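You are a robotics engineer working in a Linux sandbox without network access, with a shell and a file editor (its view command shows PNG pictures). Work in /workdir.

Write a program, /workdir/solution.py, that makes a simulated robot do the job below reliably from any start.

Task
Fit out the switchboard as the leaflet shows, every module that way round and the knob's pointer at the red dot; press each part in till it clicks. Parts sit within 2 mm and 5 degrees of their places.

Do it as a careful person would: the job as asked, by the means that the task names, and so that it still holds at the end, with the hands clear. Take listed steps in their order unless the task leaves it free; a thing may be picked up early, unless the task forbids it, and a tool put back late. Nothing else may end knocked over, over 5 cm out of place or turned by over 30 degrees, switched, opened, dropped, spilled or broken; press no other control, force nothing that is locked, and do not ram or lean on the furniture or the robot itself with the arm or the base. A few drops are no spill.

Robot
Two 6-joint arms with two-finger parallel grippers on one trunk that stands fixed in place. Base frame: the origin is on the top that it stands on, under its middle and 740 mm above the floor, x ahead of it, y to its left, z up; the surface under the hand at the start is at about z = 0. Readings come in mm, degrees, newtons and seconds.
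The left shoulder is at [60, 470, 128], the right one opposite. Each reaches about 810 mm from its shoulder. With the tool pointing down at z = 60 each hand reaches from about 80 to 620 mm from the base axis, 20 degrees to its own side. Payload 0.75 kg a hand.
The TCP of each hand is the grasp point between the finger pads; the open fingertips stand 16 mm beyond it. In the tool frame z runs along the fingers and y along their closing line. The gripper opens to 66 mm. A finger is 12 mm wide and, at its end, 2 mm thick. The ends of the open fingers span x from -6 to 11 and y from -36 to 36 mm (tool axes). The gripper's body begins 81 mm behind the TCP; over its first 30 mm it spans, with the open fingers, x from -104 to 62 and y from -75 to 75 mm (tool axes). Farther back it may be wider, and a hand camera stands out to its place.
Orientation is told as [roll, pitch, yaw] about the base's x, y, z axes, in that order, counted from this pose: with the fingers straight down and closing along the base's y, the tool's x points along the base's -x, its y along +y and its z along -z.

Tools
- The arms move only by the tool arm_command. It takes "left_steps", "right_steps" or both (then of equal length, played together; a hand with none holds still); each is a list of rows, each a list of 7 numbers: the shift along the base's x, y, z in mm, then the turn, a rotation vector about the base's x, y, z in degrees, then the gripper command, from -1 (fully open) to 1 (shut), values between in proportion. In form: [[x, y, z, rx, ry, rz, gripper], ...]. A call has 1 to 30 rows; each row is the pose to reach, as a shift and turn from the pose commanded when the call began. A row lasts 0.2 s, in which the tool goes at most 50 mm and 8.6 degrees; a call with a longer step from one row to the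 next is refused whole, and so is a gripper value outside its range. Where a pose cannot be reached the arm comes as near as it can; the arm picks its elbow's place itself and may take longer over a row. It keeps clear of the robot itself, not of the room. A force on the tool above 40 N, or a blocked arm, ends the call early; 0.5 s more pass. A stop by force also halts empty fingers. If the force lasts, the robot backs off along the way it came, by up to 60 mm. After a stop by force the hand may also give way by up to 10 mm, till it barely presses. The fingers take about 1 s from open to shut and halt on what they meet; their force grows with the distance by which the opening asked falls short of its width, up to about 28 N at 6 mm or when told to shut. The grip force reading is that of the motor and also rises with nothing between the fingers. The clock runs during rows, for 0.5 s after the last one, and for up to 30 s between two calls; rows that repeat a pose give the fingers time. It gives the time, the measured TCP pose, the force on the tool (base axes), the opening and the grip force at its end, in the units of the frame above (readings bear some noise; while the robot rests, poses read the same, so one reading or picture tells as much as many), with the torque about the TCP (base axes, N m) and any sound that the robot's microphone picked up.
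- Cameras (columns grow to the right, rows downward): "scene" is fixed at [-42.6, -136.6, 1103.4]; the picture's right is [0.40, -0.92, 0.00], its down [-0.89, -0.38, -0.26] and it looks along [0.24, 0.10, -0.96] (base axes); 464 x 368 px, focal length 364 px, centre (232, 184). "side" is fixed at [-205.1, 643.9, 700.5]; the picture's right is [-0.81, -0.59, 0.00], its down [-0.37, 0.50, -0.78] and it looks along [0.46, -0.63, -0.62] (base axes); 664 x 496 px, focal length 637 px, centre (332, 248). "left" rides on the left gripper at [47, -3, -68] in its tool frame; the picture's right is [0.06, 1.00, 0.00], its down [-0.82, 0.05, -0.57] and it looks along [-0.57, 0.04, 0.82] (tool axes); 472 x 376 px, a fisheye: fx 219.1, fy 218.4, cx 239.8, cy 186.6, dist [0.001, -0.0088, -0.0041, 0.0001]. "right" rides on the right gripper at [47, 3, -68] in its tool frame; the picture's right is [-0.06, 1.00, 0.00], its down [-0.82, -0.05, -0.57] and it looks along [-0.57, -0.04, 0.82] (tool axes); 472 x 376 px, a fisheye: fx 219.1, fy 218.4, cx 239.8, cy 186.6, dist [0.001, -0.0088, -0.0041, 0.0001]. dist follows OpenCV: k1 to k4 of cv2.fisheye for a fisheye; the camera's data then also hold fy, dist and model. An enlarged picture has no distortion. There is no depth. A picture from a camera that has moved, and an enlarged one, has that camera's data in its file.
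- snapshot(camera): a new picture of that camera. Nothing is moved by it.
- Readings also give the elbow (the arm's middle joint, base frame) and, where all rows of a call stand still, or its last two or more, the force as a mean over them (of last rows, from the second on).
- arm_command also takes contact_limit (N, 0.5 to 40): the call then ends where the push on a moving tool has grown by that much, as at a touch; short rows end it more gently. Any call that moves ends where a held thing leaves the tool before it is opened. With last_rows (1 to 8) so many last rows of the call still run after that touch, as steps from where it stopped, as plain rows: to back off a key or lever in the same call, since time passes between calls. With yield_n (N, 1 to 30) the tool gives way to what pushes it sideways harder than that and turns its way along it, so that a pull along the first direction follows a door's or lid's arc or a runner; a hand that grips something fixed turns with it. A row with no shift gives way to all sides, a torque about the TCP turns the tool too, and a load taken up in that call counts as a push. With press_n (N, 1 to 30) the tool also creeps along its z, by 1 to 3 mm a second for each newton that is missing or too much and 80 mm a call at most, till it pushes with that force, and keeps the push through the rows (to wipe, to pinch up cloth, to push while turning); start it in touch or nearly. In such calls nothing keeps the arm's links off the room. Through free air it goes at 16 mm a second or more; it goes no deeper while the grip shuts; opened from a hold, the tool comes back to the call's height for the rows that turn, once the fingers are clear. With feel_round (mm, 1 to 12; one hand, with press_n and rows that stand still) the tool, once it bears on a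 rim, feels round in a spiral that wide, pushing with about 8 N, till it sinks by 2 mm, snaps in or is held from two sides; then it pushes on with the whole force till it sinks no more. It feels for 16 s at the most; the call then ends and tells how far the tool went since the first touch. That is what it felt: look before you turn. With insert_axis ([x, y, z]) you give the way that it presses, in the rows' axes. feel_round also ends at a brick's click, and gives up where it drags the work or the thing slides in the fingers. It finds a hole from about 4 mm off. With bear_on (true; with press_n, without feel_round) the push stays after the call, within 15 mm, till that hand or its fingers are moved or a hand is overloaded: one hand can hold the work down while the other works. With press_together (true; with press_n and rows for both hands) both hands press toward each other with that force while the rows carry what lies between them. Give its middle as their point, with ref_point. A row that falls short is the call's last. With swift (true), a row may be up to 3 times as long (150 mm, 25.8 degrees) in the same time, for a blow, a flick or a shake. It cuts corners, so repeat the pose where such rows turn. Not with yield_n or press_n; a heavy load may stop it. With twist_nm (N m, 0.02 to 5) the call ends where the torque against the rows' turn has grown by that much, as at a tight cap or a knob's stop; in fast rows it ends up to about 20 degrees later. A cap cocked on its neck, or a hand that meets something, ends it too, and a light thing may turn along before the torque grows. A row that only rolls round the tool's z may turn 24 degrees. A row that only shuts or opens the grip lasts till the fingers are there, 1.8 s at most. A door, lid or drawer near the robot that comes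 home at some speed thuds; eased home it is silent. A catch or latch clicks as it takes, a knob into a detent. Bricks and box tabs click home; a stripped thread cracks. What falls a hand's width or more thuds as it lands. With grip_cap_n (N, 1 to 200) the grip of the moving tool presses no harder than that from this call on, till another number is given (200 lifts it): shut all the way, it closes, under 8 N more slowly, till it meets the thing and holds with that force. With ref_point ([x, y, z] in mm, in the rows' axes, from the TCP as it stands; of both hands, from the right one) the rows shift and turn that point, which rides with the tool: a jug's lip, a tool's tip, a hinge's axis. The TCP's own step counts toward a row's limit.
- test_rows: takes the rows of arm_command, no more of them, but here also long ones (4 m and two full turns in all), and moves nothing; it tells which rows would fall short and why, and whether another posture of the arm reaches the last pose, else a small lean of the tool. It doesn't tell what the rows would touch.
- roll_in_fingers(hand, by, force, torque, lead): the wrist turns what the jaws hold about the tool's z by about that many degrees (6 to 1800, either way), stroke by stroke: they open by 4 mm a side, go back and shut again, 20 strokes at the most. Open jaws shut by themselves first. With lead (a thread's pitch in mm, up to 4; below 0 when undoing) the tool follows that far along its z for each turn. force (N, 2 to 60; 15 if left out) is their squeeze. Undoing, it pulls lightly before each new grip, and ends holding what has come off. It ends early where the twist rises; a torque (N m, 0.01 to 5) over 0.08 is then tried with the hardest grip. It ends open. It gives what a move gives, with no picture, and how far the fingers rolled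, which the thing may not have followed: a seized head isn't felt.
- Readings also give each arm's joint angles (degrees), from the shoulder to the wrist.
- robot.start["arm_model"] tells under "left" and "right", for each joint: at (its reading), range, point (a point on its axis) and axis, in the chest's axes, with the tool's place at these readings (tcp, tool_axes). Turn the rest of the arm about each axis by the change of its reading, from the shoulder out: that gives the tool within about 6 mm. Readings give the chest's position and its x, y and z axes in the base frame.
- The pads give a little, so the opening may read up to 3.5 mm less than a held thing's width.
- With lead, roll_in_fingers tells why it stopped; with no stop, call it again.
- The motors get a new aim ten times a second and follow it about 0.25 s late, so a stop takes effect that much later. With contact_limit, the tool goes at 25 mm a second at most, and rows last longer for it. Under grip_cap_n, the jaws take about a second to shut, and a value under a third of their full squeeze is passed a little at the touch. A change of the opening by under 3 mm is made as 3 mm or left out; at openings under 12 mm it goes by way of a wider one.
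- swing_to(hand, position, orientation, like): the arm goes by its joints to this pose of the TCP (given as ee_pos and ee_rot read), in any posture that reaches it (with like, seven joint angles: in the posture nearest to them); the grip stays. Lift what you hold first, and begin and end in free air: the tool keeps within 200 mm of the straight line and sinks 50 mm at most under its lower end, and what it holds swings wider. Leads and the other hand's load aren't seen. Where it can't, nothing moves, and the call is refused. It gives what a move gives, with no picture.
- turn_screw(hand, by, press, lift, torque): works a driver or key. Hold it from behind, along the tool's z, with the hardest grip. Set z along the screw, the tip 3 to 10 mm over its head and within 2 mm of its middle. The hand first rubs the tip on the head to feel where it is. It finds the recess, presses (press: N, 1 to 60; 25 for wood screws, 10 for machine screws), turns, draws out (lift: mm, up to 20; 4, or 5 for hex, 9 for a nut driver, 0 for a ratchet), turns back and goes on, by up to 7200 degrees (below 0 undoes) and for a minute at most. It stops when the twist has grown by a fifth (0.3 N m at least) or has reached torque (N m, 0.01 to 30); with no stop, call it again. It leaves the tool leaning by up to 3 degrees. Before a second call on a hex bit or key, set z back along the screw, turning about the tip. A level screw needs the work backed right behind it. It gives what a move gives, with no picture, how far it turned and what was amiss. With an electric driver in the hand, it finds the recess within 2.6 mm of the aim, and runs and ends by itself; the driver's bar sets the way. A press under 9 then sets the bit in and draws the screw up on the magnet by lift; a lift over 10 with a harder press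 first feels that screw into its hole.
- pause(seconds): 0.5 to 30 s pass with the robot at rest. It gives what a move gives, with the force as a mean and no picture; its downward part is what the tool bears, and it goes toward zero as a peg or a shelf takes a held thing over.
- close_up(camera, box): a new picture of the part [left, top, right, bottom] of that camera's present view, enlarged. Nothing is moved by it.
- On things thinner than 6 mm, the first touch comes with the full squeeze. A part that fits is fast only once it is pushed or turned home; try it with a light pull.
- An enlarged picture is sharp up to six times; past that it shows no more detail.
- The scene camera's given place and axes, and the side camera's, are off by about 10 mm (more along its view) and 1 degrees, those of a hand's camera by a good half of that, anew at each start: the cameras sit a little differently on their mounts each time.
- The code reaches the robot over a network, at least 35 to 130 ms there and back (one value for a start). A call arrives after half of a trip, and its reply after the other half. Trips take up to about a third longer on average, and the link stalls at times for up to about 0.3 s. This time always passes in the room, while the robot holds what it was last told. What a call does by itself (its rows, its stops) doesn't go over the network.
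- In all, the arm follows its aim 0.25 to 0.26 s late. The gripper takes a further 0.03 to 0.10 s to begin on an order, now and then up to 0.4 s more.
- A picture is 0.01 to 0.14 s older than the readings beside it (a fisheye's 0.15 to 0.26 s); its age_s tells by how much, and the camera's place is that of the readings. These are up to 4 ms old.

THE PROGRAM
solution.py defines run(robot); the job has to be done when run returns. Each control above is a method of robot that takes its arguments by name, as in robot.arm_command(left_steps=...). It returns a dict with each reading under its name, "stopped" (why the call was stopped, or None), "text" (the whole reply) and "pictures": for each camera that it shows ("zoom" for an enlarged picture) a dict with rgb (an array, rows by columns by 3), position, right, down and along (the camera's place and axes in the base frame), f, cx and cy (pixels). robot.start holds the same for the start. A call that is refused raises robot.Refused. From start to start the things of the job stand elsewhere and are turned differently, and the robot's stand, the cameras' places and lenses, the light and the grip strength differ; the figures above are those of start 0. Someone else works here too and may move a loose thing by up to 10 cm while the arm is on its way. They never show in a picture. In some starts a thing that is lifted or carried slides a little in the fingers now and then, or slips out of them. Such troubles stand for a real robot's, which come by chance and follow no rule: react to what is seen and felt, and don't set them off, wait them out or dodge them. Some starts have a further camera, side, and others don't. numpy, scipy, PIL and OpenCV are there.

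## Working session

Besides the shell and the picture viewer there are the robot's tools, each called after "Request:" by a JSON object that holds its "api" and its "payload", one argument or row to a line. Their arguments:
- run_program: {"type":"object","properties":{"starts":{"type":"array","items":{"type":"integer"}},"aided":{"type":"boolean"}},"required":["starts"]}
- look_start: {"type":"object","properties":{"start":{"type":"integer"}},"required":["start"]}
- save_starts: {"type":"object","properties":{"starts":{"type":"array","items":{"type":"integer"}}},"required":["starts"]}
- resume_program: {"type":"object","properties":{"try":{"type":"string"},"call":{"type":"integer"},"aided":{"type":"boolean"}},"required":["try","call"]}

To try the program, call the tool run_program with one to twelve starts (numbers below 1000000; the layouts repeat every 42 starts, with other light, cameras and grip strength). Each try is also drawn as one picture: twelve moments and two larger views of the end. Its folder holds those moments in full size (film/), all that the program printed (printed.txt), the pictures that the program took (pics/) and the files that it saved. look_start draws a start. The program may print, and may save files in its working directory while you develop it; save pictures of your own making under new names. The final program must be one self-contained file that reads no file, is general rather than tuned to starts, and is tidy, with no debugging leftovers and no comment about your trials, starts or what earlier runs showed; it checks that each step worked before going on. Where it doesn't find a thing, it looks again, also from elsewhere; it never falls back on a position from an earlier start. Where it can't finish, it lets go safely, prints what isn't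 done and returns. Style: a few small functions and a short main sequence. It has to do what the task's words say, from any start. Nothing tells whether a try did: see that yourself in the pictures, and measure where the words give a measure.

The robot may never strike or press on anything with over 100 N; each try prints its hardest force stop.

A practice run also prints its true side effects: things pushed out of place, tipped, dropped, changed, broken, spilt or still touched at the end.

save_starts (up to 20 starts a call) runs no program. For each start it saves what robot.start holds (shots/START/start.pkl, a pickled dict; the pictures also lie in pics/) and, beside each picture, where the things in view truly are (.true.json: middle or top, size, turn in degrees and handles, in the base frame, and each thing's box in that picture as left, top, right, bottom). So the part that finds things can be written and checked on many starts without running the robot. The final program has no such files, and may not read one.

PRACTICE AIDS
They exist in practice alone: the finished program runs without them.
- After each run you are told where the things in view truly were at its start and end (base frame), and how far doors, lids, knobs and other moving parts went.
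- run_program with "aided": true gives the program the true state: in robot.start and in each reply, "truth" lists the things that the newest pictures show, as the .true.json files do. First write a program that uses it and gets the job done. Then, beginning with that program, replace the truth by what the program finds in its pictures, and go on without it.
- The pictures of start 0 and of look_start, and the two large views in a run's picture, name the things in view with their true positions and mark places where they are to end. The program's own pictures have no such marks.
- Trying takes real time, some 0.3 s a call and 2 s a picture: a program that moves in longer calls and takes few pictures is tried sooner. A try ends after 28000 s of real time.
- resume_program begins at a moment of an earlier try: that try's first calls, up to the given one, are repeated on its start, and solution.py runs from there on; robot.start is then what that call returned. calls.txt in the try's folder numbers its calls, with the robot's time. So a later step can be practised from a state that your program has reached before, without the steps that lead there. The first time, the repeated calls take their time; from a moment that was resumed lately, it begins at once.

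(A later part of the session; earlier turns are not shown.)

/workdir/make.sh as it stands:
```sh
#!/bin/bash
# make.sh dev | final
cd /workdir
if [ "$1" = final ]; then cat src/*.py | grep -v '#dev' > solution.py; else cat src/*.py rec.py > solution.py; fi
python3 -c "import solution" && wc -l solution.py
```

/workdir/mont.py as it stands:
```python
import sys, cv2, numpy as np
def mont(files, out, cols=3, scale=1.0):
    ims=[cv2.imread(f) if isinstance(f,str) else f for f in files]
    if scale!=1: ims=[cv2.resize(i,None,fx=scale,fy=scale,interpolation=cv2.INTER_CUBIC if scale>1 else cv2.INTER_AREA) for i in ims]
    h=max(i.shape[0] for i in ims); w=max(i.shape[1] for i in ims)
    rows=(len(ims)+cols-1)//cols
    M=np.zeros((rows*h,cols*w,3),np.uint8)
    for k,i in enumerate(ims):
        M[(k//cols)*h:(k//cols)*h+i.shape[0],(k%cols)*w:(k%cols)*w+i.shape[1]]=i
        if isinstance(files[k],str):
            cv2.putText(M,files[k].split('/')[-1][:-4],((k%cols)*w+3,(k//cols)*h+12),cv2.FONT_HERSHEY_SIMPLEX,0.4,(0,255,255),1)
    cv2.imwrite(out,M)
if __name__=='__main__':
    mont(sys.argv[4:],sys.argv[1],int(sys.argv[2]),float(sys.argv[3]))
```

```bash
cd /workdir && cat src/h_plan.py src/i_job.py
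```

```text
# ---------------------------------------------------------------- planning

HOVER = 45
MAST = Shape(drum(BLACK, 0, 0, 48, (0, 50)), block(BLACK, (-240, 34), 62, (0, 700)))
FOOT = Shape(drum(BLACK, 0, 0, 115, (0, 30)), drum(BLACK, 0, 0, 70, (0, 400)), block(BLACK, (-200, 0), 110, (0, 80)))
STAND = Shape(*[block(WHITE, (0.577 * z - 20, 180), 436, (0, z)) for z in range(20, 281, 20)])
LEANS = np.array([0, 180] + [s * a for a in (7, 14, 21, 35, 42, 49, 63, 84, 98, 126, 133, 140, 160) for s in (1, -1)])


def relief(things, margin):
    """The height of the things over each cell of the table."""
    ground = np.zeros(GRID.shape[:2], np.float32)
    for corners in sorted((carry(T, p.corners) for shape, T in things for p in shape.pieces), key=lambda c: c[:, 2].max()):
        paint(ground, corners, corners[:, 2].max())
    return cv2.dilate(ground, disc(margin))


def hand_points(opening):
    """Points on the hand, in the tool's frame, each with the clearance that it needs."""
    fingers = [(x * (5.5 + 0.28 * back), s * (opening / 2 + y * (2 + 0.27 * back)), 16 - back, 0.5 + back / 8)
               for back in (0, 12, 26, 46, 70) for x in (-1, 0, 1) for y in (0, 1) for s in (-1, 1)]
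    body = [(x, y, z, 8) for x in np.linspace(-104, 62, 9) for y in np.linspace(-75, 75, 8) for z in (-81, -120, -160)
            if z == -81 or abs(y) == 75 or x in (-104, 62)]
    wrist = [(45 * np.cos(a), 45 * np.sin(a), -200, 8) for a in np.radians(range(0, 360, 45))]
    return np.array(fingers + body + wrist + [(x, y, -58, 6) for x in (38, 58) for y in (-13, 13)], np.float32)


def sunk(ground, tools, points):
    """How far the hand is too low at each tool pose."""
    depths = []
    for some in np.array_split(np.float32(tools), len(tools) // 2000 + 1):
        at = points[:, :3] @ some[:, :3, :3].swapaxes(1, 2) + some[:, None, :3, 3]
        depths.append((ground[cells(at)] + points[:, 3] - at[..., 2]).max(1))
    return np.concatenate(depths)


def grasps(kind):
    """The ways to hold a part: the tool's pose in the part's frame, and the width between the fingers."""
    body, cap = (np.ptp(p.corners, axis=0) + 2 * p.bevel for p in SHAPES[kind].pieces[:2])
    if kind == 'frame':
        ways = [(0, a, 6, 58.8) for a in LEANS if abs(a) < 25]
    elif kind == 'knob':
        ways = [(turn, a, 11 if abs(a) < 60 else 8.5, 26) for turn in range(0, 180, 30) for a in LEANS]
    else:
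        ways = [(turn, a, 24.5, cap[k]) if abs(a) < 100 else (turn, a, 9, body[k]) for turn, k in ((0, 1), (90, 0)) for a in LEANS]
    return [(pose(height * Z, turn * Z) @ turned(Y, a) @ pose(11.5 * Z, flip * Z) @ DOWN, width)
            for turn, a, height, width in ways for flip in (0, 180)]


def opening_for(width):
    return min(66, width + 14)


def strain(side, tools):
    """How awkward tool poses are for an arm; infinite where it can't come down to them."""
    q, above = angles(side, tools), angles(side, raised(tools, HOVER + 15))
    wrist = tools[:, :3, 3] - HAND * tools[:, :3, 2]
    fine = within(q, 36) & within(above, 24) & (np.abs(q[:, 5]) < 155) & ((wrist[:, 0] > 90) | (wrist[:, 1] * SIDES[side] > 60))
    excess = np.c_[(75 - q[:, 2]) / 20, (q[:, 2] - 135) / 20, (np.abs(q[:, 5]) - 110) / 50, (40 - q[:, 4]) / 15, np.abs(q[:, 3]) / 90]
    return np.where(fine, (np.maximum(excess, 0) ** 2).sum(1), np.inf)


def efforts(ground, poses, ways):
    """The cost of holding a part at each of its poses, by each arm, in each way."""
    tools = np.array(poses)[:, None] @ np.array([grasp for grasp, _ in ways])
    widths = np.array([width for _, width in ways])
    cost = np.full((len(poses), 2, len(ways)), np.inf)
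    for width in set(widths):
        n, g = np.nonzero((widths == width) & (tools[..., 2, 2] < -0.63) & (np.abs(tools[..., 2, 1]) < 0.5))
        if len(n):
            strains = np.stack([strain(side, tools[n, g]) for side in SIDES], 1)
            n, g, strains = (a[np.isfinite(strains.min(1))] for a in (n, g, strains))
            free = sunk(ground, tools[n, g], hand_points(opening_for(width))) < 0
            slant = (np.degrees(np.arccos(np.minimum(1, -tools[n, g, 2, 2]))) / 30) ** 2 + (tools[n, g, 2, 1] / 0.25) ** 2
            cost[n, :, g] = strains + np.where(free, slant, np.inf)[:, None]
    return cost


def free_spots(job, part):
    """Spots of bare table with room for the part."""
    bare = job.bare & np.uint8(job.ground(12, part) == 0)
    room = cv2.distanceTransform(bare, cv2.DIST_L2, 5)[::13, ::13] * CELL
    spots = GRID[::13, ::13][room > SHAPES[part.kind].radius + 6]
    reach = np.min([norm(spots - shoulder(side)[:2]) for side in SIDES], 0)
    return [np.r_[spot, 0] for spot in spots[(reach < 600) & (spots[:, 0] > 40) & (np.abs(spots[:, 1]) < 420)]]


def route(job, part, goal, holder=None):
    """The first move of the cheapest chain, by way of the table, to the goal: arm, grasp, width and where to."""
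    ways = grasps(part.kind) + ([(inv(holder.hold), holder.gap)] if holder else [])
    ground, tools = job.ground(3, part), np.array([grasp for grasp, _ in ways])
    start, finish = efforts(ground, [part.T, raised(goal, 6)], ways)
    fitting = (tools[:, 2, 2] < -0.88) & ((np.abs(tools[:, 1, 1]) > 0.95) | (part.kind == 'knob'))
    finish += np.where(fitting, 20 * (1 + tools[:, 2, 2]), np.inf)
    for a, arm in enumerate(job.arms):
        start[a] += [min(1, max(apart(arm.T, raised(part.T @ grasp, HOVER)) / [100, 40])) for grasp in tools]
    start += job.dice.uniform(0, job.misses, start.shape)
    if holder:
        start[:] = np.inf
        start[job.arms.index(holder), -1] = 0
    onward, stops = finish, []
    for count, enough in ((1, 6), (3, 25), (6, 1e9)):
        if (start + onward).min() < enough:
            break
        stops = np.array([T for spot in free_spots(job, part) for _, T in lying([part.kind], spot, count, range(0, 360, 30))]).reshape(-1, 4, 4)
        if not len(stops):
            break
        between = efforts(ground, stops, ways)
        far = (norm(stops[:, :3, 3] - part.T[:3, 3]) + norm(stops[:, :3, 3] - goal[:3, 3])) / 400
        for _ in range(4):
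            later = between + ((between + onward).min((1, 2)) + 3 + far)[:, None, None]
            onward = np.minimum(finish, later.min(0))
    a, g = np.unravel_index((start + onward).argmin(), start.shape)
    if not np.isfinite(start[a, g] + onward[a, g]):
        raise Miss('no way to bring it')
    note('  route', part.kind, job.arms[a].name, 'cost', start[a, g].round(1), onward[a, g].round(1), 'lean', lean(-tools[g][:3, 2]).round(), 'direct' if finish[a, g] <= onward[a, g] else stops[later[:, a, g].argmin()][:3, 3])  #dev
    return job.arms[a], *ways[g], goal if finish[a, g] <= onward[a, g] else stops[later[:, a, g].argmin()]


def travel(job, arm, T):
    """Go over everything to the pose T, coming down on it."""
    ground, points = np.maximum(job.ground(12, arm.part), 42), hand_points(max(arm.gap, arm.opening))
    if arm.part:
        rims = carry(arm.hold, SHAPES[arm.part.kind].rims[::5, :3])
        points = np.r_[points, np.c_[rims, np.zeros(len(rims))]]
    start, end = arm.q, angles(arm.name, T)
    back, ahead = (np.r_[q[0], -15, 110, q[3:]] for q in (start, end))
    for corners in ([start, end], [start, back, end], [start, ahead, end], [start, back, ahead, end]):
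        path = [start]
        for a, b in zip(corners, corners[1:]):
            tools = [tool_at(arm.name, q) for q in np.linspace(a, b, 13)]
            count = int(12 * max(max(apart(A, B) / [40, 7.3]) for A, B in zip(tools, tools[1:]))) + 1
            path += list(np.linspace(a, b, count + 1)[1:])
        tools = np.array([tool_at(arm.name, q) for q in path])
        need = np.pad(np.maximum(sunk(ground, tools, points) + 22, 12), 1)
        lifts = np.max([need[:-2], need[1:-1], need[2:]], 0)
        tools[:, 2, 3] += lifts
        path = angles(arm.name, tools)
        if within(path, 18).all() and lifts.max() < 200:
            if not arm.play([*path, end]) or apart(arm.T, T)[0] > 25:
                raise Miss('stopped on the way')
            return
    raise Miss('no free way')


def lookouts(job, arm, point, count):
    """Unlike poses from which the hand's camera sees a point."""
    tools = []
    for _ in range(2500):
        T = pose(turn=np.r_[job.dice.uniform(-28, 28, 2), 0]) @ turned(Z, job.dice.uniform(-180, 180)) @ DOWN
        camera = T @ arm.lens
        sight = unit(camera[:3, 2] - 0.15 * camera[:3, 1] + job.dice.normal(0, 0.15, 3))
        tools.append(pose(point - sight * job.dice.uniform(150, 300) - camera[:3, 3]) @ T)
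    tools = np.array(tools)
    ground = cv2.dilate(np.maximum(job.ground(3), 42), disc(30))
    tools = tools[(strain(arm.name, tools) < 3.5) & (sunk(ground, tools, hand_points(66)) < -50)]
    tools = tools[np.argsort(norm(tools[:, :3, 3] - point))[:max(60, len(tools) // 2)]]
    if not len(tools):
        return []
    q = angles(arm.name, tools) / [10, 15, 25, 15, 15, 60]
    picks = [norm(q - q.mean(0)).argmin()]
    while len(picks) < count:
        picks.append(np.min([norm(q - q[p]) for p in picks], 0).argmax())
    return tools[sorted(picks, key=lambda p: q[p, 5])]


# ---------------------------------------------------------------- what is known of the table

def bays(row, *middles):
    return [pose((x * 22.5, row * 43, -G['bh'])) for x in middles]


# The leaflet's steps: each kind of part with its places in the box's frame.
STEPS = [('light', bays(1, -3.5, -2.5, -1.5, 0.5, 1.5)), ('regulator', bays(1, 3)), ('bell', bays(1, -0.5)),
         ('socket', bays(-1, 0, 3)), ('power', bays(-1, -1.5, 1.5)), ('fuse', bays(-1, -3)),
         ('knob', [raised(bays(1, 3)[0], G['ch'])]), ('frame', [pose(43 * Y), pose(-43 * Y)])]
ON_TABLE, ANY_WAY = (8, 8, 4, 1, 1, 8), (6, 6, 6, 8, 8, 8)


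class Part:
    def __init__(self, kind, T):
        self.kind, self.T = kind, T


class Job:
    def __init__(self, robot):
        self.arms, self.scene = [Arm(robot, side) for side in SIDES], Camera(robot, 'scene')
        self.box, self.board, self.leaflet, self.parts = None, SHAPES['box'], None, []
        self.bare = np.zeros(GRID.shape[:2], np.uint8)
        self.dice, self.misses = np.random.default_rng(0), 0

    def things(self, without=None):
        """The shapes and poses of the box and the loose parts."""
        loose = [(SHAPES[p.kind], p.T) for p in self.parts if p is not without]
        return loose if self.box is None else [(self.board, self.box)] + loose

    def ground(self, margin, without=None):
        tall = [(MAST, SAME)] + [(FOOT, pose(shoulder(side) * [1, 1, 0])) for side in SIDES]
        tall += [] if self.leaflet is None else [(STAND, self.leaflet)]
        return np.maximum(relief(tall, 0), relief(self.things(without), margin))


def park(job, but=None):
    for arm in job.arms:
        T = pose((330, 560 * SIDES[arm.name], 230), 18 * SIDES[arm.name] * Z) @ DOWN
        if arm is not but and apart(arm.T, T)[0] > 30:
            travel(job, arm, T)


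def find_box(job):
    """Find the box and the leaflet with the scene camera."""
    view = job.scene.look()
    _, _, box = ranked(view, lying(['box'], (290, -30, 0), 1, range(0, 180, 8)), [], 260, 6)[0]
    close = job.scene.zoom(carry(box, job.board.corners), 25)
    job.box, share = max((lock([close], job.board, T, [], (15, 15, 20, 1, 1, 6), 0.85, 6) for _, T in twins('box', box)),
                         key=lambda found: found[1])
    note('box', job.box[:3, 3], heading(job.box[:3, 0]), share)  #dev
    if share < 0.5:
        raise Miss('the box is not seen')
    level = pose(np.r_[job.box[:2, 3], 40], heading(job.box[:3, 0]) * Z)
    job.scene.mend = pose(level[:3, 3] - job.box[:3, 3]) @ job.scene.mend
    job.box, view = level, job.scene.look()
    score, _, T = ranked(view, [('leaflet', pose((540, 0, 0), a * Z)) for a in range(-24, 25, 4)], job.things(), 180, 8)[0]
    if score > 20000:
        T, _ = fit([view], SHAPES['leaflet'], T, job.things(), (15, 15, 3, 1, 1, 4), (8, 5, 3))
        job.leaflet = pose(T[:3, 3] * [1, 1, 0], heading(T[:3, 0]) * Z)


def errors_from(arms, sights, box):
    """The joints' offsets, the cameras' mounts and the box's place that explain the sights of the box."""
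    def placed(x):
        return stepped(box, np.r_[x[:2], 0, 0, 0, x[2]])

    def residuals(x):
        errors = dict(zip(arms, x[3:].reshape(-1, 12)))
        priors = [x[:3] / [15, 15, 1.5]] + [e / [1.5, 1, 1, 3, 3, 3, 4, 4, 4, 0.6, 0.6, 0.6] for e in errors.values()]
        seen = [tool_at(arm.name, readings + errors[arm][:6]) @ pose(errors[arm][6:9], errors[arm][9:]) @ sight
                for arm, readings, sight in sights]
        return np.concatenate(priors + [step(placed(x), T) / [0.5, 0.5, 0.5, 0.15, 0.15, 0.15] for T in seen])

    x = solve(residuals, np.zeros(3 + 12 * len(arms)), 3)
    for arm, e in zip(arms, x[3:].reshape(-1, 12)):
        arm.adjust(e[:6], pose(e[6:9], e[9:]))
    return placed(x), np.abs(residuals(x)).max()


def calibrate(job):
    """Look at the box from several sides to learn where each hand truly is."""
    first, sights = job.box, []
    for arm in sorted(job.arms, key=lambda arm: norm(shoulder(arm.name) - first[:3, 3])):
        for T in (T for _ in range(3) for T in lookouts(job, arm, job.box[:3, 3], 6)):
            count = sum(sight[0] is arm for sight in sights)
            if count >= 6:
                break
            travel(job, arm, T)
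            view = arm.look()
            _, box = sweep(view, [(job.board, job.box)], arm.fingers(), 20 if count else 90, 4)[0]
            box, share = lock([view], job.board, box, arm.fingers(), (20, 20, 20, 8, 8, 8), 0.9)
            note('  sight', arm.name, round(float(share), 2), step(job.box, box))  #dev
            if share > 0.82:
                sights.append((arm, arm.readings, inv(arm.T @ arm.mount) @ box))
                job.box, worst = errors_from(job.arms, sights, first)
                note('    worst', worst)  #dev
        park(job)
    shift = job.box @ inv(first)
    job.scene.mend = shift @ job.scene.mend
    job.leaflet = None if job.leaflet is None else shift @ job.leaflet
    note('calibrated', job.box[:3, 3], heading(job.box[:3, 0]), *[np.r_[a.offsets, step(SAME, a.mount)] for a in job.arms])  #dev


def around(spot):
    return spot + 28 * np.array([X, -X, Y, -Y, Z])


def survey(job, camera, ways=3):
    """Bring the list of loose parts up to date with what a camera shows."""
    view = camera.look()
    green = green_cells(view)
    job.bare |= green
    fingers = camera.fingers() if camera in job.arms else []
    job.parts = [p for p in job.parts if green[cells(carry(p.T, SHAPES[p.kind].rims[:, :3]))].mean() < 0.7]
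    fixed = fingers + ([] if job.leaflet is None else [(SHAPES['leaflet'], job.leaflet)])
    for side in (300, -300) * (camera is job.scene):
        score, kind, T = ranked(view, lying(['frame'], (330, side, 6), 1, range(0, 180, 5)), job.things() + fixed, 400, 3)[0]
        if score > 400:
            T, share = lock([camera.zoom(carry(T, SHAPES[kind].corners), 15)], SHAPES[kind], T, job.things(), (8, 8, 3, 3, 3, 4), 0.7, 4)
            note('  frame', round(score), T[:3, 3], round(float(share), 2))  #dev
            job.parts += [Part(kind, T)] * int(share > 0.35)
    for spot in lumps(view, job.things() + fixed):
        others = job.things() + fixed
        kind, T, share = recognise(camera.zoom(around(spot), 22), lying(SMALL, spot, ways), others, 22, ON_TABLE)
        note('  lump', spot[:2], kind, T[:3, 3].round(), round(lean(T[:3, 2])), round(heading(T[:3, 1])), round(float(share), 2))  #dev
        if share > 0.4 and all(norm(p.T[:3, 3] - T[:3, 3]) > 22 for p in job.parts):
            job.parts.append(Part(kind, T))


def search(job, kind):
    """Look for a part of a kind: by the scene camera, then by the hands where the table is not yet explained."""
    def found():
        return any(p.kind == kind for p in job.parts)

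    park(job)
    survey(job, job.scene, 6)
    unknown = np.float32((job.bare == 0) & (job.ground(15) == 0) & (GRID[..., 0] > -90) & (GRID[..., 0] < 560) & (np.abs(GRID[..., 1]) < 560))
    for _ in range(12):
        if found():
            return
        spot = np.r_[GRID.reshape(-1, 2)[cv2.GaussianBlur(unknown, (0, 0), 40 / CELL).argmax()], 0]
        unknown[norm(GRID - spot[:2]) < 110] = 0
        arm = min(job.arms, key=lambda arm: norm(shoulder(arm.name) - spot))
        park(job, arm)
        for T in lookouts(job, arm, spot, 1):
            travel(job, arm, T)
            survey(job, arm, 6)
    if not found():
        job.parts = []
        raise Miss('not found')


# ---------------------------------------------------------------- handling a part

def inspect(job, arm, part):
    """Look closely at a part that should lie under the hand."""
    arm.look()
    others, spot = arm.fingers() + job.things(part), carry(part.T, SHAPES[part.kind].middle)
    if part.kind == 'frame':
        kind, (T, share) = 'frame', lock([arm.wide], SHAPES['frame'], part.T, others, ANY_WAY, 0.85)
    else:
        view = arm.zoom(carry(part.T, SHAPES[part.kind].corners), 14)
        kind, T, share = recognise(view, [(part.kind, part.T)], others, 14, ON_TABLE)
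        if share < 0.7:
            note('  poor', kind, share)  #dev
            kind, T, share = max((kind, T, share), recognise(view, lying(SMALL, spot * [1, 1, 0], 6), others, 14, ON_TABLE), key=lambda r: r[2])
    note('  inspect', kind, round(float(share), 2), step(part.T, T))  #dev
    if share < 0.5:
        job.parts.remove(part)
        survey(job, arm, 6)
        raise Miss('not where it was')
    part.kind, part.T, wanted = kind, T, part.kind
    if kind != wanted:
        raise Miss('another part')


def take(job, part, place):
    """Pick a part up; gives the arm and where the part is to go next."""
    for looks in range(5):
        arm, grasp, width, target = route(job, part, job.box @ place)
        hover = raised(part.T @ grasp, HOVER)
        if looks and (apart(arm.T, hover) < [25, 12]).all():
            break
        park(job, arm)
        arm.opening = opening_for(width)
        travel(job, arm, hover)
        inspect(job, arm, part)
    else:
        raise Miss('no steady view of it')
    T, arm.opening = part.T @ grasp, opening_for(width)
    top = carry(part.T, SHAPES[part.kind].corners)[:, 2].max() - carry(T, 16 * Z)[2]
    arm.line(raised(T, min(HOVER - 8, top + 8)))
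    if not arm.line(T, contact_limit=15):
        raise Miss('met something on the way down')
    note('  down', step(T, arm.T))  #dev
    for _ in range(2):
        if apart(arm.T, T)[0] > 1.6:
            arm.line(T, pace=10)
            note('  down', step(T, arm.T))  #dev
    arm.grip(0)
    note('  gap', arm.gap, width)  #dev
    if abs(arm.gap + 1 - width) > 3.5:
        arm.grip(opening_for(width))
        raise Miss('not gripped well')
    arm.part, arm.hold, arm.width = part, inv(arm.T) @ part.T, arm.gap
    job.bare |= np.uint8(norm(GRID - part.T[:2, 3]) < 45 * (part.kind != 'frame'))
    arm.line(raised(arm.T, HOVER))
    return arm, target


def check_hold(job, arm):
    """See how the part sits in the fingers."""
    part, shape = arm.part, SHAPES[arm.part.kind]
    if arm.gap < arm.width - 8:
        raise Miss('dropped')
    view, T, others = arm.look(), arm.T @ arm.hold, arm.fingers() + job.things(part)
    if part.kind != 'frame':
        view = arm.zoom(carry(T, shape.corners), 6)
    T, share = lock([view], shape, T, others, (3, 3, 3, 5, 5, 5), 0.75, 5, (14, 8, 5, 3, 3))
    if share < 0.6:
        note('  poor hold', share)  #dev
        T, share = max((T, share), lock([view], shape, T, others, (10, 2, 10, 25, 25, 5), 0.75, 25), key=lambda r: r[1])
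    note('  hold', round(float(share), 2), step(arm.hold, inv(arm.T) @ T))  #dev
    if share < 0.4:
        raise Miss('not seen in the hand')
    arm.hold, part.T = inv(arm.T) @ T, T


def check_box(job, arm):
    """Find the box in the hand's newest picture."""
    others = arm.fingers() + [(SHAPES[p.kind], p.T) for p in job.parts]
    box, share = lock([arm.wide], job.board, job.box, others, (3, 3, 3, 1, 1, 1), 0.8, 5, (8, 5, 3, 3))
    note('  box', round(float(share), 2), step(job.box, box))  #dev
    if share < 0.55:
        raise Miss('the box is not where it was')
    return box


def let_go(arm):
    arm.grip(opening_for(arm.width + 1))
    arm.part.T, arm.part = arm.T @ arm.hold, None


def put_down(job, arm, T):
    """Stand the part on the table."""
    part = arm.part
    travel(job, arm, raised(T @ inv(arm.hold), HOVER))
    check_hold(job, arm)
    tool = T @ inv(arm.hold)
    arm.line(raised(tool, HOVER - 6))
    if not arm.line(raised(tool, 4), contact_limit=15):
        job.bare[norm(GRID - T[:2, 3]) < 50] = 0
        raise Miss('the spot is taken')
    arm.line(raised(tool, -2.5), contact_limit=10, pace=3)
    note('  put', step(tool, arm.T), arm.reply[arm.name + '_force'])  #dev
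    let_go(arm)
    part.T = T
    arm.line(raised(arm.T, HOVER))


def insert(job, arm, place):
    """Line the part up over its place and lower it in; gives the pose of its place."""
    part = arm.part
    entry = dict(knob=11.4, frame=9.5).get(part.kind, G['bh'])
    foot = SHAPES[part.kind].corners * [1, 1, 0]
    travel(job, arm, raised(job.box @ place @ inv(arm.hold), HOVER))
    for gap in (14, 7, 3, 3, 6, 3, 3, 6, 3, 3, None):
        check_hold(job, arm)
        goal = check_box(job, arm) @ place
        off = carry(inv(goal) @ part.T, foot) - foot
        note('  off', step(SAME, inv(goal) @ part.T), norm(off[:, :2]).max().round(2))  #dev
        if off[:, 2].max() < entry + 6 and norm(off[:, :2]).max() < 0.6 or gap is None:
            break
        arm.line(raised(goal @ inv(arm.hold), entry + gap), pace=10)
    arm.line(raised(goal @ inv(arm.hold), 1 if part.kind in ('knob', 'frame') else 4), contact_limit=12)
    height = carry(inv(goal) @ arm.T @ arm.hold, foot)[:, 2].max()
    note('  in', step(SAME, inv(goal) @ arm.T @ arm.hold), arm.reply[arm.name + '_force'], arm.snaps)  #dev
    if height > entry - 3:
        raise Miss('it did not go in')
    let_go(arm)
    return goal


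def press(arm, kind, goal):
    """Press a part home with the fingertips, harder and harder, until it snaps."""
    opening, top = dict(regulator=(20, G['ch']), knob=(0, 17), frame=(51.5, 8)).get(kind, (0, G['ch'] + 1))
    slant = np.degrees(np.arcsin(np.clip((inv(goal) @ arm.T)[0, 2], -1, 1)))
    facing = min((goal @ turned(Y, -slant) @ turned(Z, a) @ DOWN for a in (0, 180)), key=lambda T: apart(T, arm.T)[1])
    tool = (arm.T if kind == 'knob' else facing).copy()
    tool[:3, 3] = carry(goal, top * Z) - 16 * tool[:3, 2]
    before = arm.snaps
    arm.line(raised(arm.T, 24))
    arm.grip(opening)
    arm.line(raised(tool, 14), pace=10)
    arm.line(tool, contact_limit=10)
    for push in (12, 18, 23, 28, 28, 34):
        note('  press', push, step(tool, arm.T)[:3], arm.reply[arm.name + '_force'], arm.snaps - before)  #dev
        if arm.snaps > before or not arm.line(raised(tool, arm.T[2, 3] - tool[2, 3] - 2), push=push, pace=5):
            break
    arm.opening = 66 if arm.opening > 40 else arm.opening
    arm.line(raised(tool, HOVER))
    return arm.snaps > before


def seated(job, arm, part, place):
    """Whether the hand's camera sees the part at its place."""
    arm.grip(66)
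    view, shape = arm.look(), SHAPES[part.kind]
    part.T = job.box @ place
    box = check_box(job, arm)
    goal, others = box @ place, arm.fingers() + [(job.board, box)]
    if part.kind != 'frame':
        view = arm.zoom(carry(goal, shape.corners), 8)
    part.T, share = lock([view], shape, goal, others, (2, 2, 5, 4, 4, 4), 0.75, 6, (14, 8, 5, 3, 3))
    note('  seated', round(float(share), 2), step(SAME, inv(goal) @ part.T))  #dev
    return share > 0.4 and (apart(goal, part.T) < [3, 5]).all()


def fit_in(job, kind, place):
    """Bring a part of a kind to its place and press it home."""
    for _ in range(6):
        if not any(p.kind == kind for p in job.parts):
            search(job, kind)
        part = max((p for p in job.parts if p.kind == kind), key=lambda p: p.T[1, 3]) if job.current not in job.parts else job.current
        job.current = part
        arm, target = take(job, part, place)
        if norm(target[:3, 3] - (job.box @ place)[:3, 3]) > 1:
            put_down(job, arm, target)
            continue
        goal = insert(job, arm, place)
        clicked = press(arm, kind, goal)
        good = seated(job, arm, part, place)
        note('FITTED', kind, clicked, good, arm.reply['time'])  #dev
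        job.parts.remove(part)
        job.board = Shape(*job.board.pieces, *[p.moved(place) for p in SHAPES[kind].pieces])
        return


def run(robot):
    job = Job(robot)
    job.current = None
    park(job)
    find_box(job)
    calibrate(job)
    survey(job, job.scene)
    for kind, places in STEPS:
        for place in sorted(places, key=lambda place: -(job.box @ place)[1, 3]):
            fit_in(job, kind, place)
    park(job)
```

```bash
cd /workdir && ./make.sh dev && cat dv.py | head -80 && nproc && free -g
```

```text
1217 solution.py
# dev helpers: load the sources into one namespace
import glob, pickle, json, sys, time
for _f in sorted(glob.glob('/workdir/src/*.py')): exec(compile(open(_f).read(), _f, 'exec'))
from mont import mont
def note(*a): print(*[f"{x:.2f}" if isinstance(x,(float,np.floating)) else x for x in a])
def keep(**k): pass
np.set_printoptions(precision=2, suppress=True, linewidth=170)
def draw(view, items, scale=1, others=(), img=None):
    im = np.clip(view.rgb[..., ::-1],0,255).astype('u1').copy() if img is None else img
    if img is None and scale != 1: im = cv2.resize(im, None, fx=scale, fy=scale, interpolation=cv2.INTER_CUBIC)
    for shape, T in items:
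        _, p, u, n, a, b = outline(view, shape, T, list(others))
        for x in u: cv2.circle(im, tuple(np.round(((x + .5) * scale - .5)*8).astype(int)), 6, (255, 0, 255), -1, cv2.LINE_AA, 3)
    return im
KIND={'light':'light','bell':'bell','power':'power','socket':'socket','fuse':'fuse','fan':'regulator','regulator':'knob','cover':'frame','switch':'box'}
def kind_of(t): return KIND[t['name'].split()[0]]
def true_poses(t):
    k=kind_of(t); c=np.array(t['centre']); R=turned(Z,t['yaw'])
    if k=='box': return [pose([c[0],c[1],40])@R@pose((0,-11,0))]
    h=t['size'][2]/2
    if t['tilt']>45: return [pose(c)@R@turned(Y,s*t['tilt'])@pose((0,0,-h)) for s in (1,-1)]
    return [pose(c)@R@pose((0,0,-h))]
def tool_of(e):
    T=np.eye(4); T[:3,:3]=e['R']; T[:3,3]=e['p']; return T
from scipy.spatial import cKDTree
def bundle(obs, names, iters=3, reach=4, verbose=True):
    """obs: list of dict(views, kind, T, others, sigma[, subs]); refines G[names] and the poses."""
    for it in range(iters):
        S0=build(); SS=[]
        for n in names:
            G[n]+=0.02; SS.append(build()); G[n]-=0.02
        kinds={o['kind'] for o in obs}|{k for o in obs for k,_ in o.get('subs',[])}
        maps={}
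        for k in kinds:
            key=lambda r: np.c_[r[:,:3],(r[:,6:9]+r[:,9:12])*2]
            maps[k]=[S[k].rims[cKDTree(key(S[k].rims)).query(key(S0[k].rims))[1]]-S0[k].rims for S in SS]
        H=np.diag([1/25.]*len(names)); g=np.zeros(len(names)); res=[]
        for o in obs:
            subs=o.get('subs',[(o['kind'],np.eye(4))]); rows=[]
            for rep in range(2):
              rows=[]
              for i,(k,P) in enumerate(subs):
                T=o['T']@P; oth=list(o['others'])+[(S0[kk],o['T']@PP) for j,(kk,PP) in enumerate(subs) if j!=i]
                for v in o['views']:
                    idx,p,u,n,a,b=outline(v,S0[k],T,oth)
                    if 'keep' in o:
                        m=o['keep'](p); idx,p,u,n,a,b=[x[m] for x in (idx,p,u,n,a,b)]
                    if len(p)<3: continue
                    off,c=edges(v,u,n,a,b,reach)
                    f=lambda TT,pp: ((v.pixels(carry(TT@P,pp))-u)*n).sum(1)
                    Jp=np.stack([f(stepped(o['T'],0.01*d),p)/0.01 for d in np.eye(6)],1)
                    r=S0[k].rims[idx]; outv=(p-r[:,:3])/np.maximum(r[:,12:],1e-9)
                    Js=np.stack([f(o['T'],p+m[idx,:3]+outv*m[idx,12:])/0.02 for m in maps[k]],1) if rep else np.zeros((len(p),len(names)))
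                    rows.append(np.c_[Jp,Js,-off,c])
              if not rows: break
              A=np.vstack(rows); J=A[:,:-2]; r=A[:,-2]; w=A[:,-1]/(1+(r/(reach/3))**2)**2
              HH=J.T@(J*w[:,None]); gg=J.T@(w*r); HH[:6,:6]+=np.diag(np.array(o['sigma'],float)**-2)
              if 'T0' in o: gg[:6]+=step(o['T0'],o['T'])*np.array(o['sigma'],float)**-2
              o['T']=stepped(o['T'],-np.linalg.solve(HH[:6,:6],gg[:6]))
            if not rows: continue
            K=np.linalg.solve(HH[:6,:6],HH[:6,6:]); H+=HH[6:,6:]-HH[6:,:6]@K; g+=gg[6:]-K.T@gg[:6]
            res.append(np.median(np.abs(r[A[:,-1]>0.1])) if (A[:,-1]>0.1).any() else 9)
        d=-np.linalg.solve(H,g)
        for n,x in zip(names,d): G[n]+=x
        if verbose: print('res',np.round(np.median(res),3),' '.join(f'{n}={G[n]:.2f}' for n in names))
    print('sd',' '.join(f'{n}={s:.2f}' for n,s in zip(names,np.sqrt(np.diag(np.linalg.inv(H))))))
    SHAPES.update(build())
def fingers_of(tool,gap): return [(SHAPES['finger'],tool@pose((0,gap/2,0))),(SHAPES['finger'],tool@turned(Z,180)@pose((0,gap/2,0)))]
2
               total        used        free      shared  buff/cache   available
Mem:               3           0           3           0           0           3
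Swap:              0           0           0
```

Request:
{"api": "run_program", "payload": {
  "starts": [8],
  "aided": true
}}

```text
start 8: the program ran to its end; ended at 622 s after 515 calls; force stops 0; side effects: sb k0 is still touched; picture: runs/012_start8/film.png
truly, at the start (base frame, mm): switch box middle [231.0, 0.0, 20.0], turned -90.0 degrees; light switch module middle [156.0, -164.0, 10.0], turned -176.0 degrees; light switch module middle [230.0, 170.0, 10.0], turned -119.0 degrees; light switch module middle [92.0, 242.0, 10.0], turned -133.0 degrees; bell push module middle [237.0, -297.0, 15.0], turned -87.0 degrees; light switch module middle [82.0, 162.0, 10.0], turned 174.0 degrees; light switch module middle [140.0, -259.0, 10.0], turned 160.0 degrees; fan regulator module middle [261.0, 323.0, 20.0], turned 177.0 degrees; fuse module middle [70.0, -126.0, 15.0], turned -5.0 degrees; power switch module middle [153.0, 317.0, 10.0], turned 140.0 degrees; socket module middle [262.0, -228.0, 15.0], turned 103.0 degrees; power switch module middle [-54.0, -207.0, 10.0], turned 45.0 degrees; socket module middle [88.0, 51.0, 15.0], turned -162.0 degrees; regulator knob middle [159.0, -348.0, 9.0], turned -135.0 degrees; cover frame middle [387.0, 259.0, 8.0], turned -101.0 degrees; cover frame middle [352.0, -298.0, 12.0], turned -88.0 degrees
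truly, at the end (base frame, mm): switch box middle [232.0, 1.0, 20.0], turned -90.0 degrees; light switch module middle [264.0, -11.0, 35.0], turned -90.0 degrees; light switch module middle [264.0, 34.0, 36.0], turned -90.0 degrees; light switch module middle [264.0, 79.0, 35.0], turned -90.0 degrees; bell push module middle [264.0, 12.0, 36.0], turned -90.0 degrees; light switch module middle [264.0, 57.0, 35.0], turned -90.0 degrees; light switch module middle [263.0, -33.0, 35.0], turned -90.0 degrees; fan regulator module middle [263.0, -67.0, 40.0], turned -90.0 degrees; fuse module middle [70.0, -126.0, 15.0], turned -5.0 degrees; power switch module middle [153.0, 317.0, 10.0], turned 140.0 degrees; socket module middle [178.0, -64.0, 54.0], turned -90.0 degrees; power switch module middle [-54.0, -207.0, 10.0], turned 45.0 degrees; socket module middle [178.0, 1.0, 35.0], turned -90.0 degrees; regulator knob middle [159.0, -348.0, 9.0], turned -135.0 degrees; cover frame middle [387.0, 259.0, 8.0], turned -101.0 degrees; cover frame middle [352.0, -298.0, 12.0], turned -88.0 degrees
Traceback (most recent call last):
  File "solution.py", line 1213, in run
    try: _run(r)
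         ~~~~^^^
  File "solution.py", line 1190, in run
    fit_in(job, kind, place)
    ~~~~~~^^^^^^^^^^^^^^^^^^
  File "solution.py", line 1172, in fit_in
    goal = insert(job, arm, place)
  File "solution.py", line 1121, in insert
    raise Miss('it did not go in')
<run_path>.Miss: it did not go in

real 728 cpu 43 fitted 8 misses 0
```

```bash
cd /workdir && ls runs/012_start8 && wc -l runs/012_start8/notes.txt && head -120 runs/012_start8/notes.txt | cut -c1-170
```

```text
calls.txt
film
film.png
notes.txt
pics
printed.txt
rec.pkl
solution.py
401 runs/012_start8/notes.txt
   4 box [209.17 -13.27  35.28] -89.69 1.00
   8   sight right 0.88 [  8.99  14.52 -16.59  -1.07  -3.22   1.28]
   8     worst 1.07
  10   sight right 0.98 [ 4.27 -4.99  0.2  -0.35 -0.12 -0.38]
  10     worst 1.28
  12   sight right 0.94 [-0.72  0.08 -0.39 -0.17 -0.1  -0.11]
  12     worst 1.39
  15   sight right 0.96 [-0.2  -0.02  0.72  0.41  0.1  -0.05]
  15     worst 1.56
  17   sight right 0.96 [ 0.43 -0.25 -0.18  0.09  0.05  0.02]
  17     worst 1.59
  19   sight right 0.99 [-0.37 -0.24  0.08  0.22 -0.06  0.03]
  19     worst 1.64
  22   sight left 1.00 [17.06  2.06 -3.35  2.32 -2.15 -3.91]
  22     worst 1.64
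  24   sight left 1.00 [-0.38  0.61  0.67  1.1   0.57 -0.02]
  24     worst 1.64
  26   sight left 0.99 [ 1.05 -1.11  0.67  0.17 -0.   -0.2 ]
  26     worst 1.64
  28   sight left 0.94 [-1.98  0.28 -1.03 -0.1  -0.28  0.17]
  28     worst 1.64
  30   sight left 0.96 [-0.25 -0.47 -0.1  -0.3  -0.22  0.18]
  30     worst 1.64
  32   sight left 0.95 [ 0.43 -0.82  0.7  -0.07  0.02 -0.07]
  32     worst 1.67
  34 calibrated [221.5   -2.04  40.  ] -90.84 [ 0.06 -0.21  0.24 -1.94 -2.14 -2.15  2.19  0.74 -0.44 -0.11 -0.71 -0.09] [-1.61 -0.35  0.15  2.25  1.54  1.01 -0.23  0.   -
  36   frame 2070 [388.45 252.47   7.06] 0.79
  37   frame 2710 [ 347.97 -303.11    7.27] 0.95
  38   lump [ 264 -234] socket [ 261. -232.   -4.] 1 -168 0.99
  39   lump [90 51] socket [90. 51.  0.] 0 -73 1.00
  40   lump [270 324] regulator [268. 322. -10.] 2 -94 0.99
  41   lump [ 237 -303] bell [ 235. -302.   -4.] 1 3 0.95
  42   lump [ 156 -168] light [ 141. -167.    8.] 83 -87 0.82
  43   lump [ 138 -264] light [ 124. -256.    9.] 83 -111 0.77
  44   lump [  69 -132] fuse [  70. -126.    0.] 0 85 0.83
  45   lump [ -57 -207] power [ -47. -198.    8.] 84 134 0.69
  46   lump [ 153 -351] knob [ 155. -351.   -0.] 0 -46 0.86
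  47   lump [ 93 159] light [ 71. 163.  11.] 84 -97 0.89
  48   lump [237 177] light [226. 156.   8.] 84 -30 0.84
  49   lump [105 246] light [ 87. 232.   7.] 84 -44 0.89
  50   lump [165 309] power [148. 326.   7.] 84 -131 0.85
  50   route light left cost 1.20 11.90 lean 84.00 [136.14 169.     8.9 ]
  54   poor light 0.67
  54   inspect light 0.67 [-0.37 -1.58  2.07 -0.21  0.23  0.46]
  54   route light left cost 4.80 5.80 lean 42.00 [150. 177.   0.]
  57   poor light 0.61
  57   inspect light 0.61 [-1.08 -0.22 -0.33 -0.15  0.14 -0.15]
  57   route light left cost 3.80 5.80 lean 42.00 [150. 177.   0.]
  59   down [ 0.12  0.83  0.34 -0.07 -0.15  0.31]
  60   gap 43.80 45.14
  65   hold 0.89 [-1.11  1.07  0.37 -1.43 -0.63 -1.  ]
  68   put [ 0.1  -0.62 -0.11 -0.08 -0.26  0.62] [2.4, 1.0, 6.0]
  70   route light left cost 1.00 0.00 lean 0.00 direct
  73   inspect light 1.00 [ 0.58 -0.52 -0.03 -0.36  0.54  0.66]
  73   route light left cost 0.00 0.00 lean 0.00 direct
  75   down [ 0.46  0.53 -0.64  0.09 -0.04  0.28]
  76   gap 43.80 45.14
  80   hold 0.87 [1.29 0.4  1.53 0.31 1.38 0.46]
  80   box 0.94 [-0.29 -0.2   0.17  0.04  0.02  0.03]
  80   off [-0.2  -0.82 46.15 -0.08  1.25 -0.79] 1.08
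  83   hold 0.81 [-0.22 -0.1   0.19 -0.01  0.31 -0.14]
  83   box 0.93 [-0.56 -0.31  0.09  0.04  0.03  0.05]
  83   off [ 0.07  0.66 34.04 -0.09  0.18  0.04] 0.67
  86   hold 0.81 [ 0.2   0.01  0.35  0.03  0.1  -0.06]
  86   box 0.94 [-0.44 -0.07  0.22  0.04  0.03  0.06]
  86   off [-0.57  0.16 27.   -0.02  0.09  0.24] 0.69
  89   hold 0.78 [-0.11 -0.06 -0.12  0.09  0.    0.08]
  89   box 0.93 [-0.53 -0.16  0.09  0.06  0.    0.01]
  89   off [-0.11 -0.24 22.71 -0.12  0.07  0.23] 0.35
  90   in [ 0.1   0.57  6.35  0.02 -0.02  0.01] [0.0, 1.2, 10.2] 0
  95    STOP left [265.54  76.33  71.55] stopped in row 2 (left hand): the force on the tool changed by as much as was asked; the commanded pose now lies on the row's lin
  95   press 12 [ 0.42 -0.11  5.28] [-3.3, 5.6, -1.7] 0
  96   press 18 [ 1.26 -0.    5.32] [-4.0, 10.4, 2.3] 0
  97   press 23 [ 0.96 -0.01  5.31] [-2.5, 7.3, 6.5] 0
  98   press 28 [1.06 0.28 4.09] [-2.9, 8.1, 11.1] 0
  99   press 28 [0.79 0.19 2.01] [1.5, -1.3, 16.1] 0
 100   press 34 [ 1.03  0.3  -0.67] [2.6, -2.0, 19.9] 1
 103   box 0.96 [-0.53 -0.22  0.01  0.05  0.08 -0.04]
 104   seated 0.77 [-0.66  0.3   0.08 -0.13  0.17  0.04]
 104 FITTED light True True 159.00
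 104   route light left cost 1.00 11.90 lean 84.00 [134.  216.    8.9]
 107   inspect light 0.82 [ 0.09 -0.51 -0.63  0.36  1.16  0.13]
 107   route light left cost 0.00 11.90 lean 84.00 [134.  216.    8.9]
 109   down [-0.79 -0.23 -0.47  0.24 -0.03  0.27]
 110   gap 43.80 45.14
 114   hold 0.90 [-0.1   0.39  0.37  0.4  -0.66  0.08]
 117    STOP left [157.46 214.99  22.42] stopped in row 4 (left hand): the force on the tool changed by as much as was asked; the commanded pose now lies on the row's lin
 117   put [ 0.91 -0.1  -0.01  0.17 -0.03 -0.26] [-1.6, 3.2, -0.8]
 119   route light left cost 3.00 6.00 lean 42.00 [150. 177.   0.]
 122   poor light 0.60
 122   inspect light 0.60 [ 0.97 -0.16  0.7  -0.11  0.63 -0.42]
 122   route light left cost 2.10 6.00 lean 42.00 [150. 177.   0.]
 124   down [ 0.5  -0.89  0.83 -0.07  0.02 -0.01]
 125   gap 43.80 45.14
 130   hold 0.62 [-1.58 -1.26  0.62 -0.25 -1.76 -0.22]
 133   put [-0.67 -1.05  0.97 -0.29 -0.36 -0.22] [1.8, 2.1, 12.3]
 135   route light left cost 1.00 0.00 lean 0.00 direct
 139   inspect light 1.00 [-0.08 -0.42 -0.   -0.37  0.54 -0.63]
 139   route light left cost 0.00 0.00 lean 0.00 direct
 141   down [ 0.13  0.23 -0.53 -0.18 -0.03 -0.13]
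 142   gap 43.80 45.14
 146   hold 0.90 [ 0.61 -0.03  0.42  0.22  0.1   0.64]
 146   box 0.95 [-0.32 -0.02  0.09  0.    0.17 -0.04]
 146   off [-0.73  0.08 46.9   0.12 -0.33 -0.77] 1.04
 149   hold 0.92 [-0.28 -0.05 -0.01  0.1   0.06  0.07]
 149   box 0.94 [-0.48  0.    0.22  0.15  0.02 -0.06]
 149   off [-0.32  0.45 33.09 -0.34  0.1   0.04] 0.57
 152   hold 0.86 [ 0.5   0.26 -0.06  0.04 -0.02 -0.02]
 152   box 0.92 [-0.18  0.09  0.2   0.13  0.02 -0.02]
 152   off [-0.26  0.63 26.37 -0.08  0.2   0.05] 0.70
 155   hold 0.84 [-0.25 -0.11  0.11 -0.    0.09 -0.12]
 155   box 0.91 [-0.21 -0.14  0.12  0.12  0.02 -0.03]
 155   off [-0.46  0.4  21.67  0.12 -0.01  0.11] 0.66
 158   hold 0.81 [-0.56  0.05 -1.09 -0.18 -1.75  0.05]
 158   box 0.90 [-0.22 -0.07  0.47  0.12 -0.   -0.12]
 158   off [-0.96 -1.03 22.57  0.02 -1.44 -0.06] 1.43
 161   hold 0.86 [ 0.49 -0.05  0.68  0.1   1.66  0.03]
 161   box 0.93 [-0.46 -0.26  0.28  0.18  0.05 -0.09]
 161   off [ 0.13 -0.12 26.4  -0.06  1.34  0.21] 0.27
 164   hold 0.80 [0.1  0.14 0.17 0.06 0.02 0.01]
```

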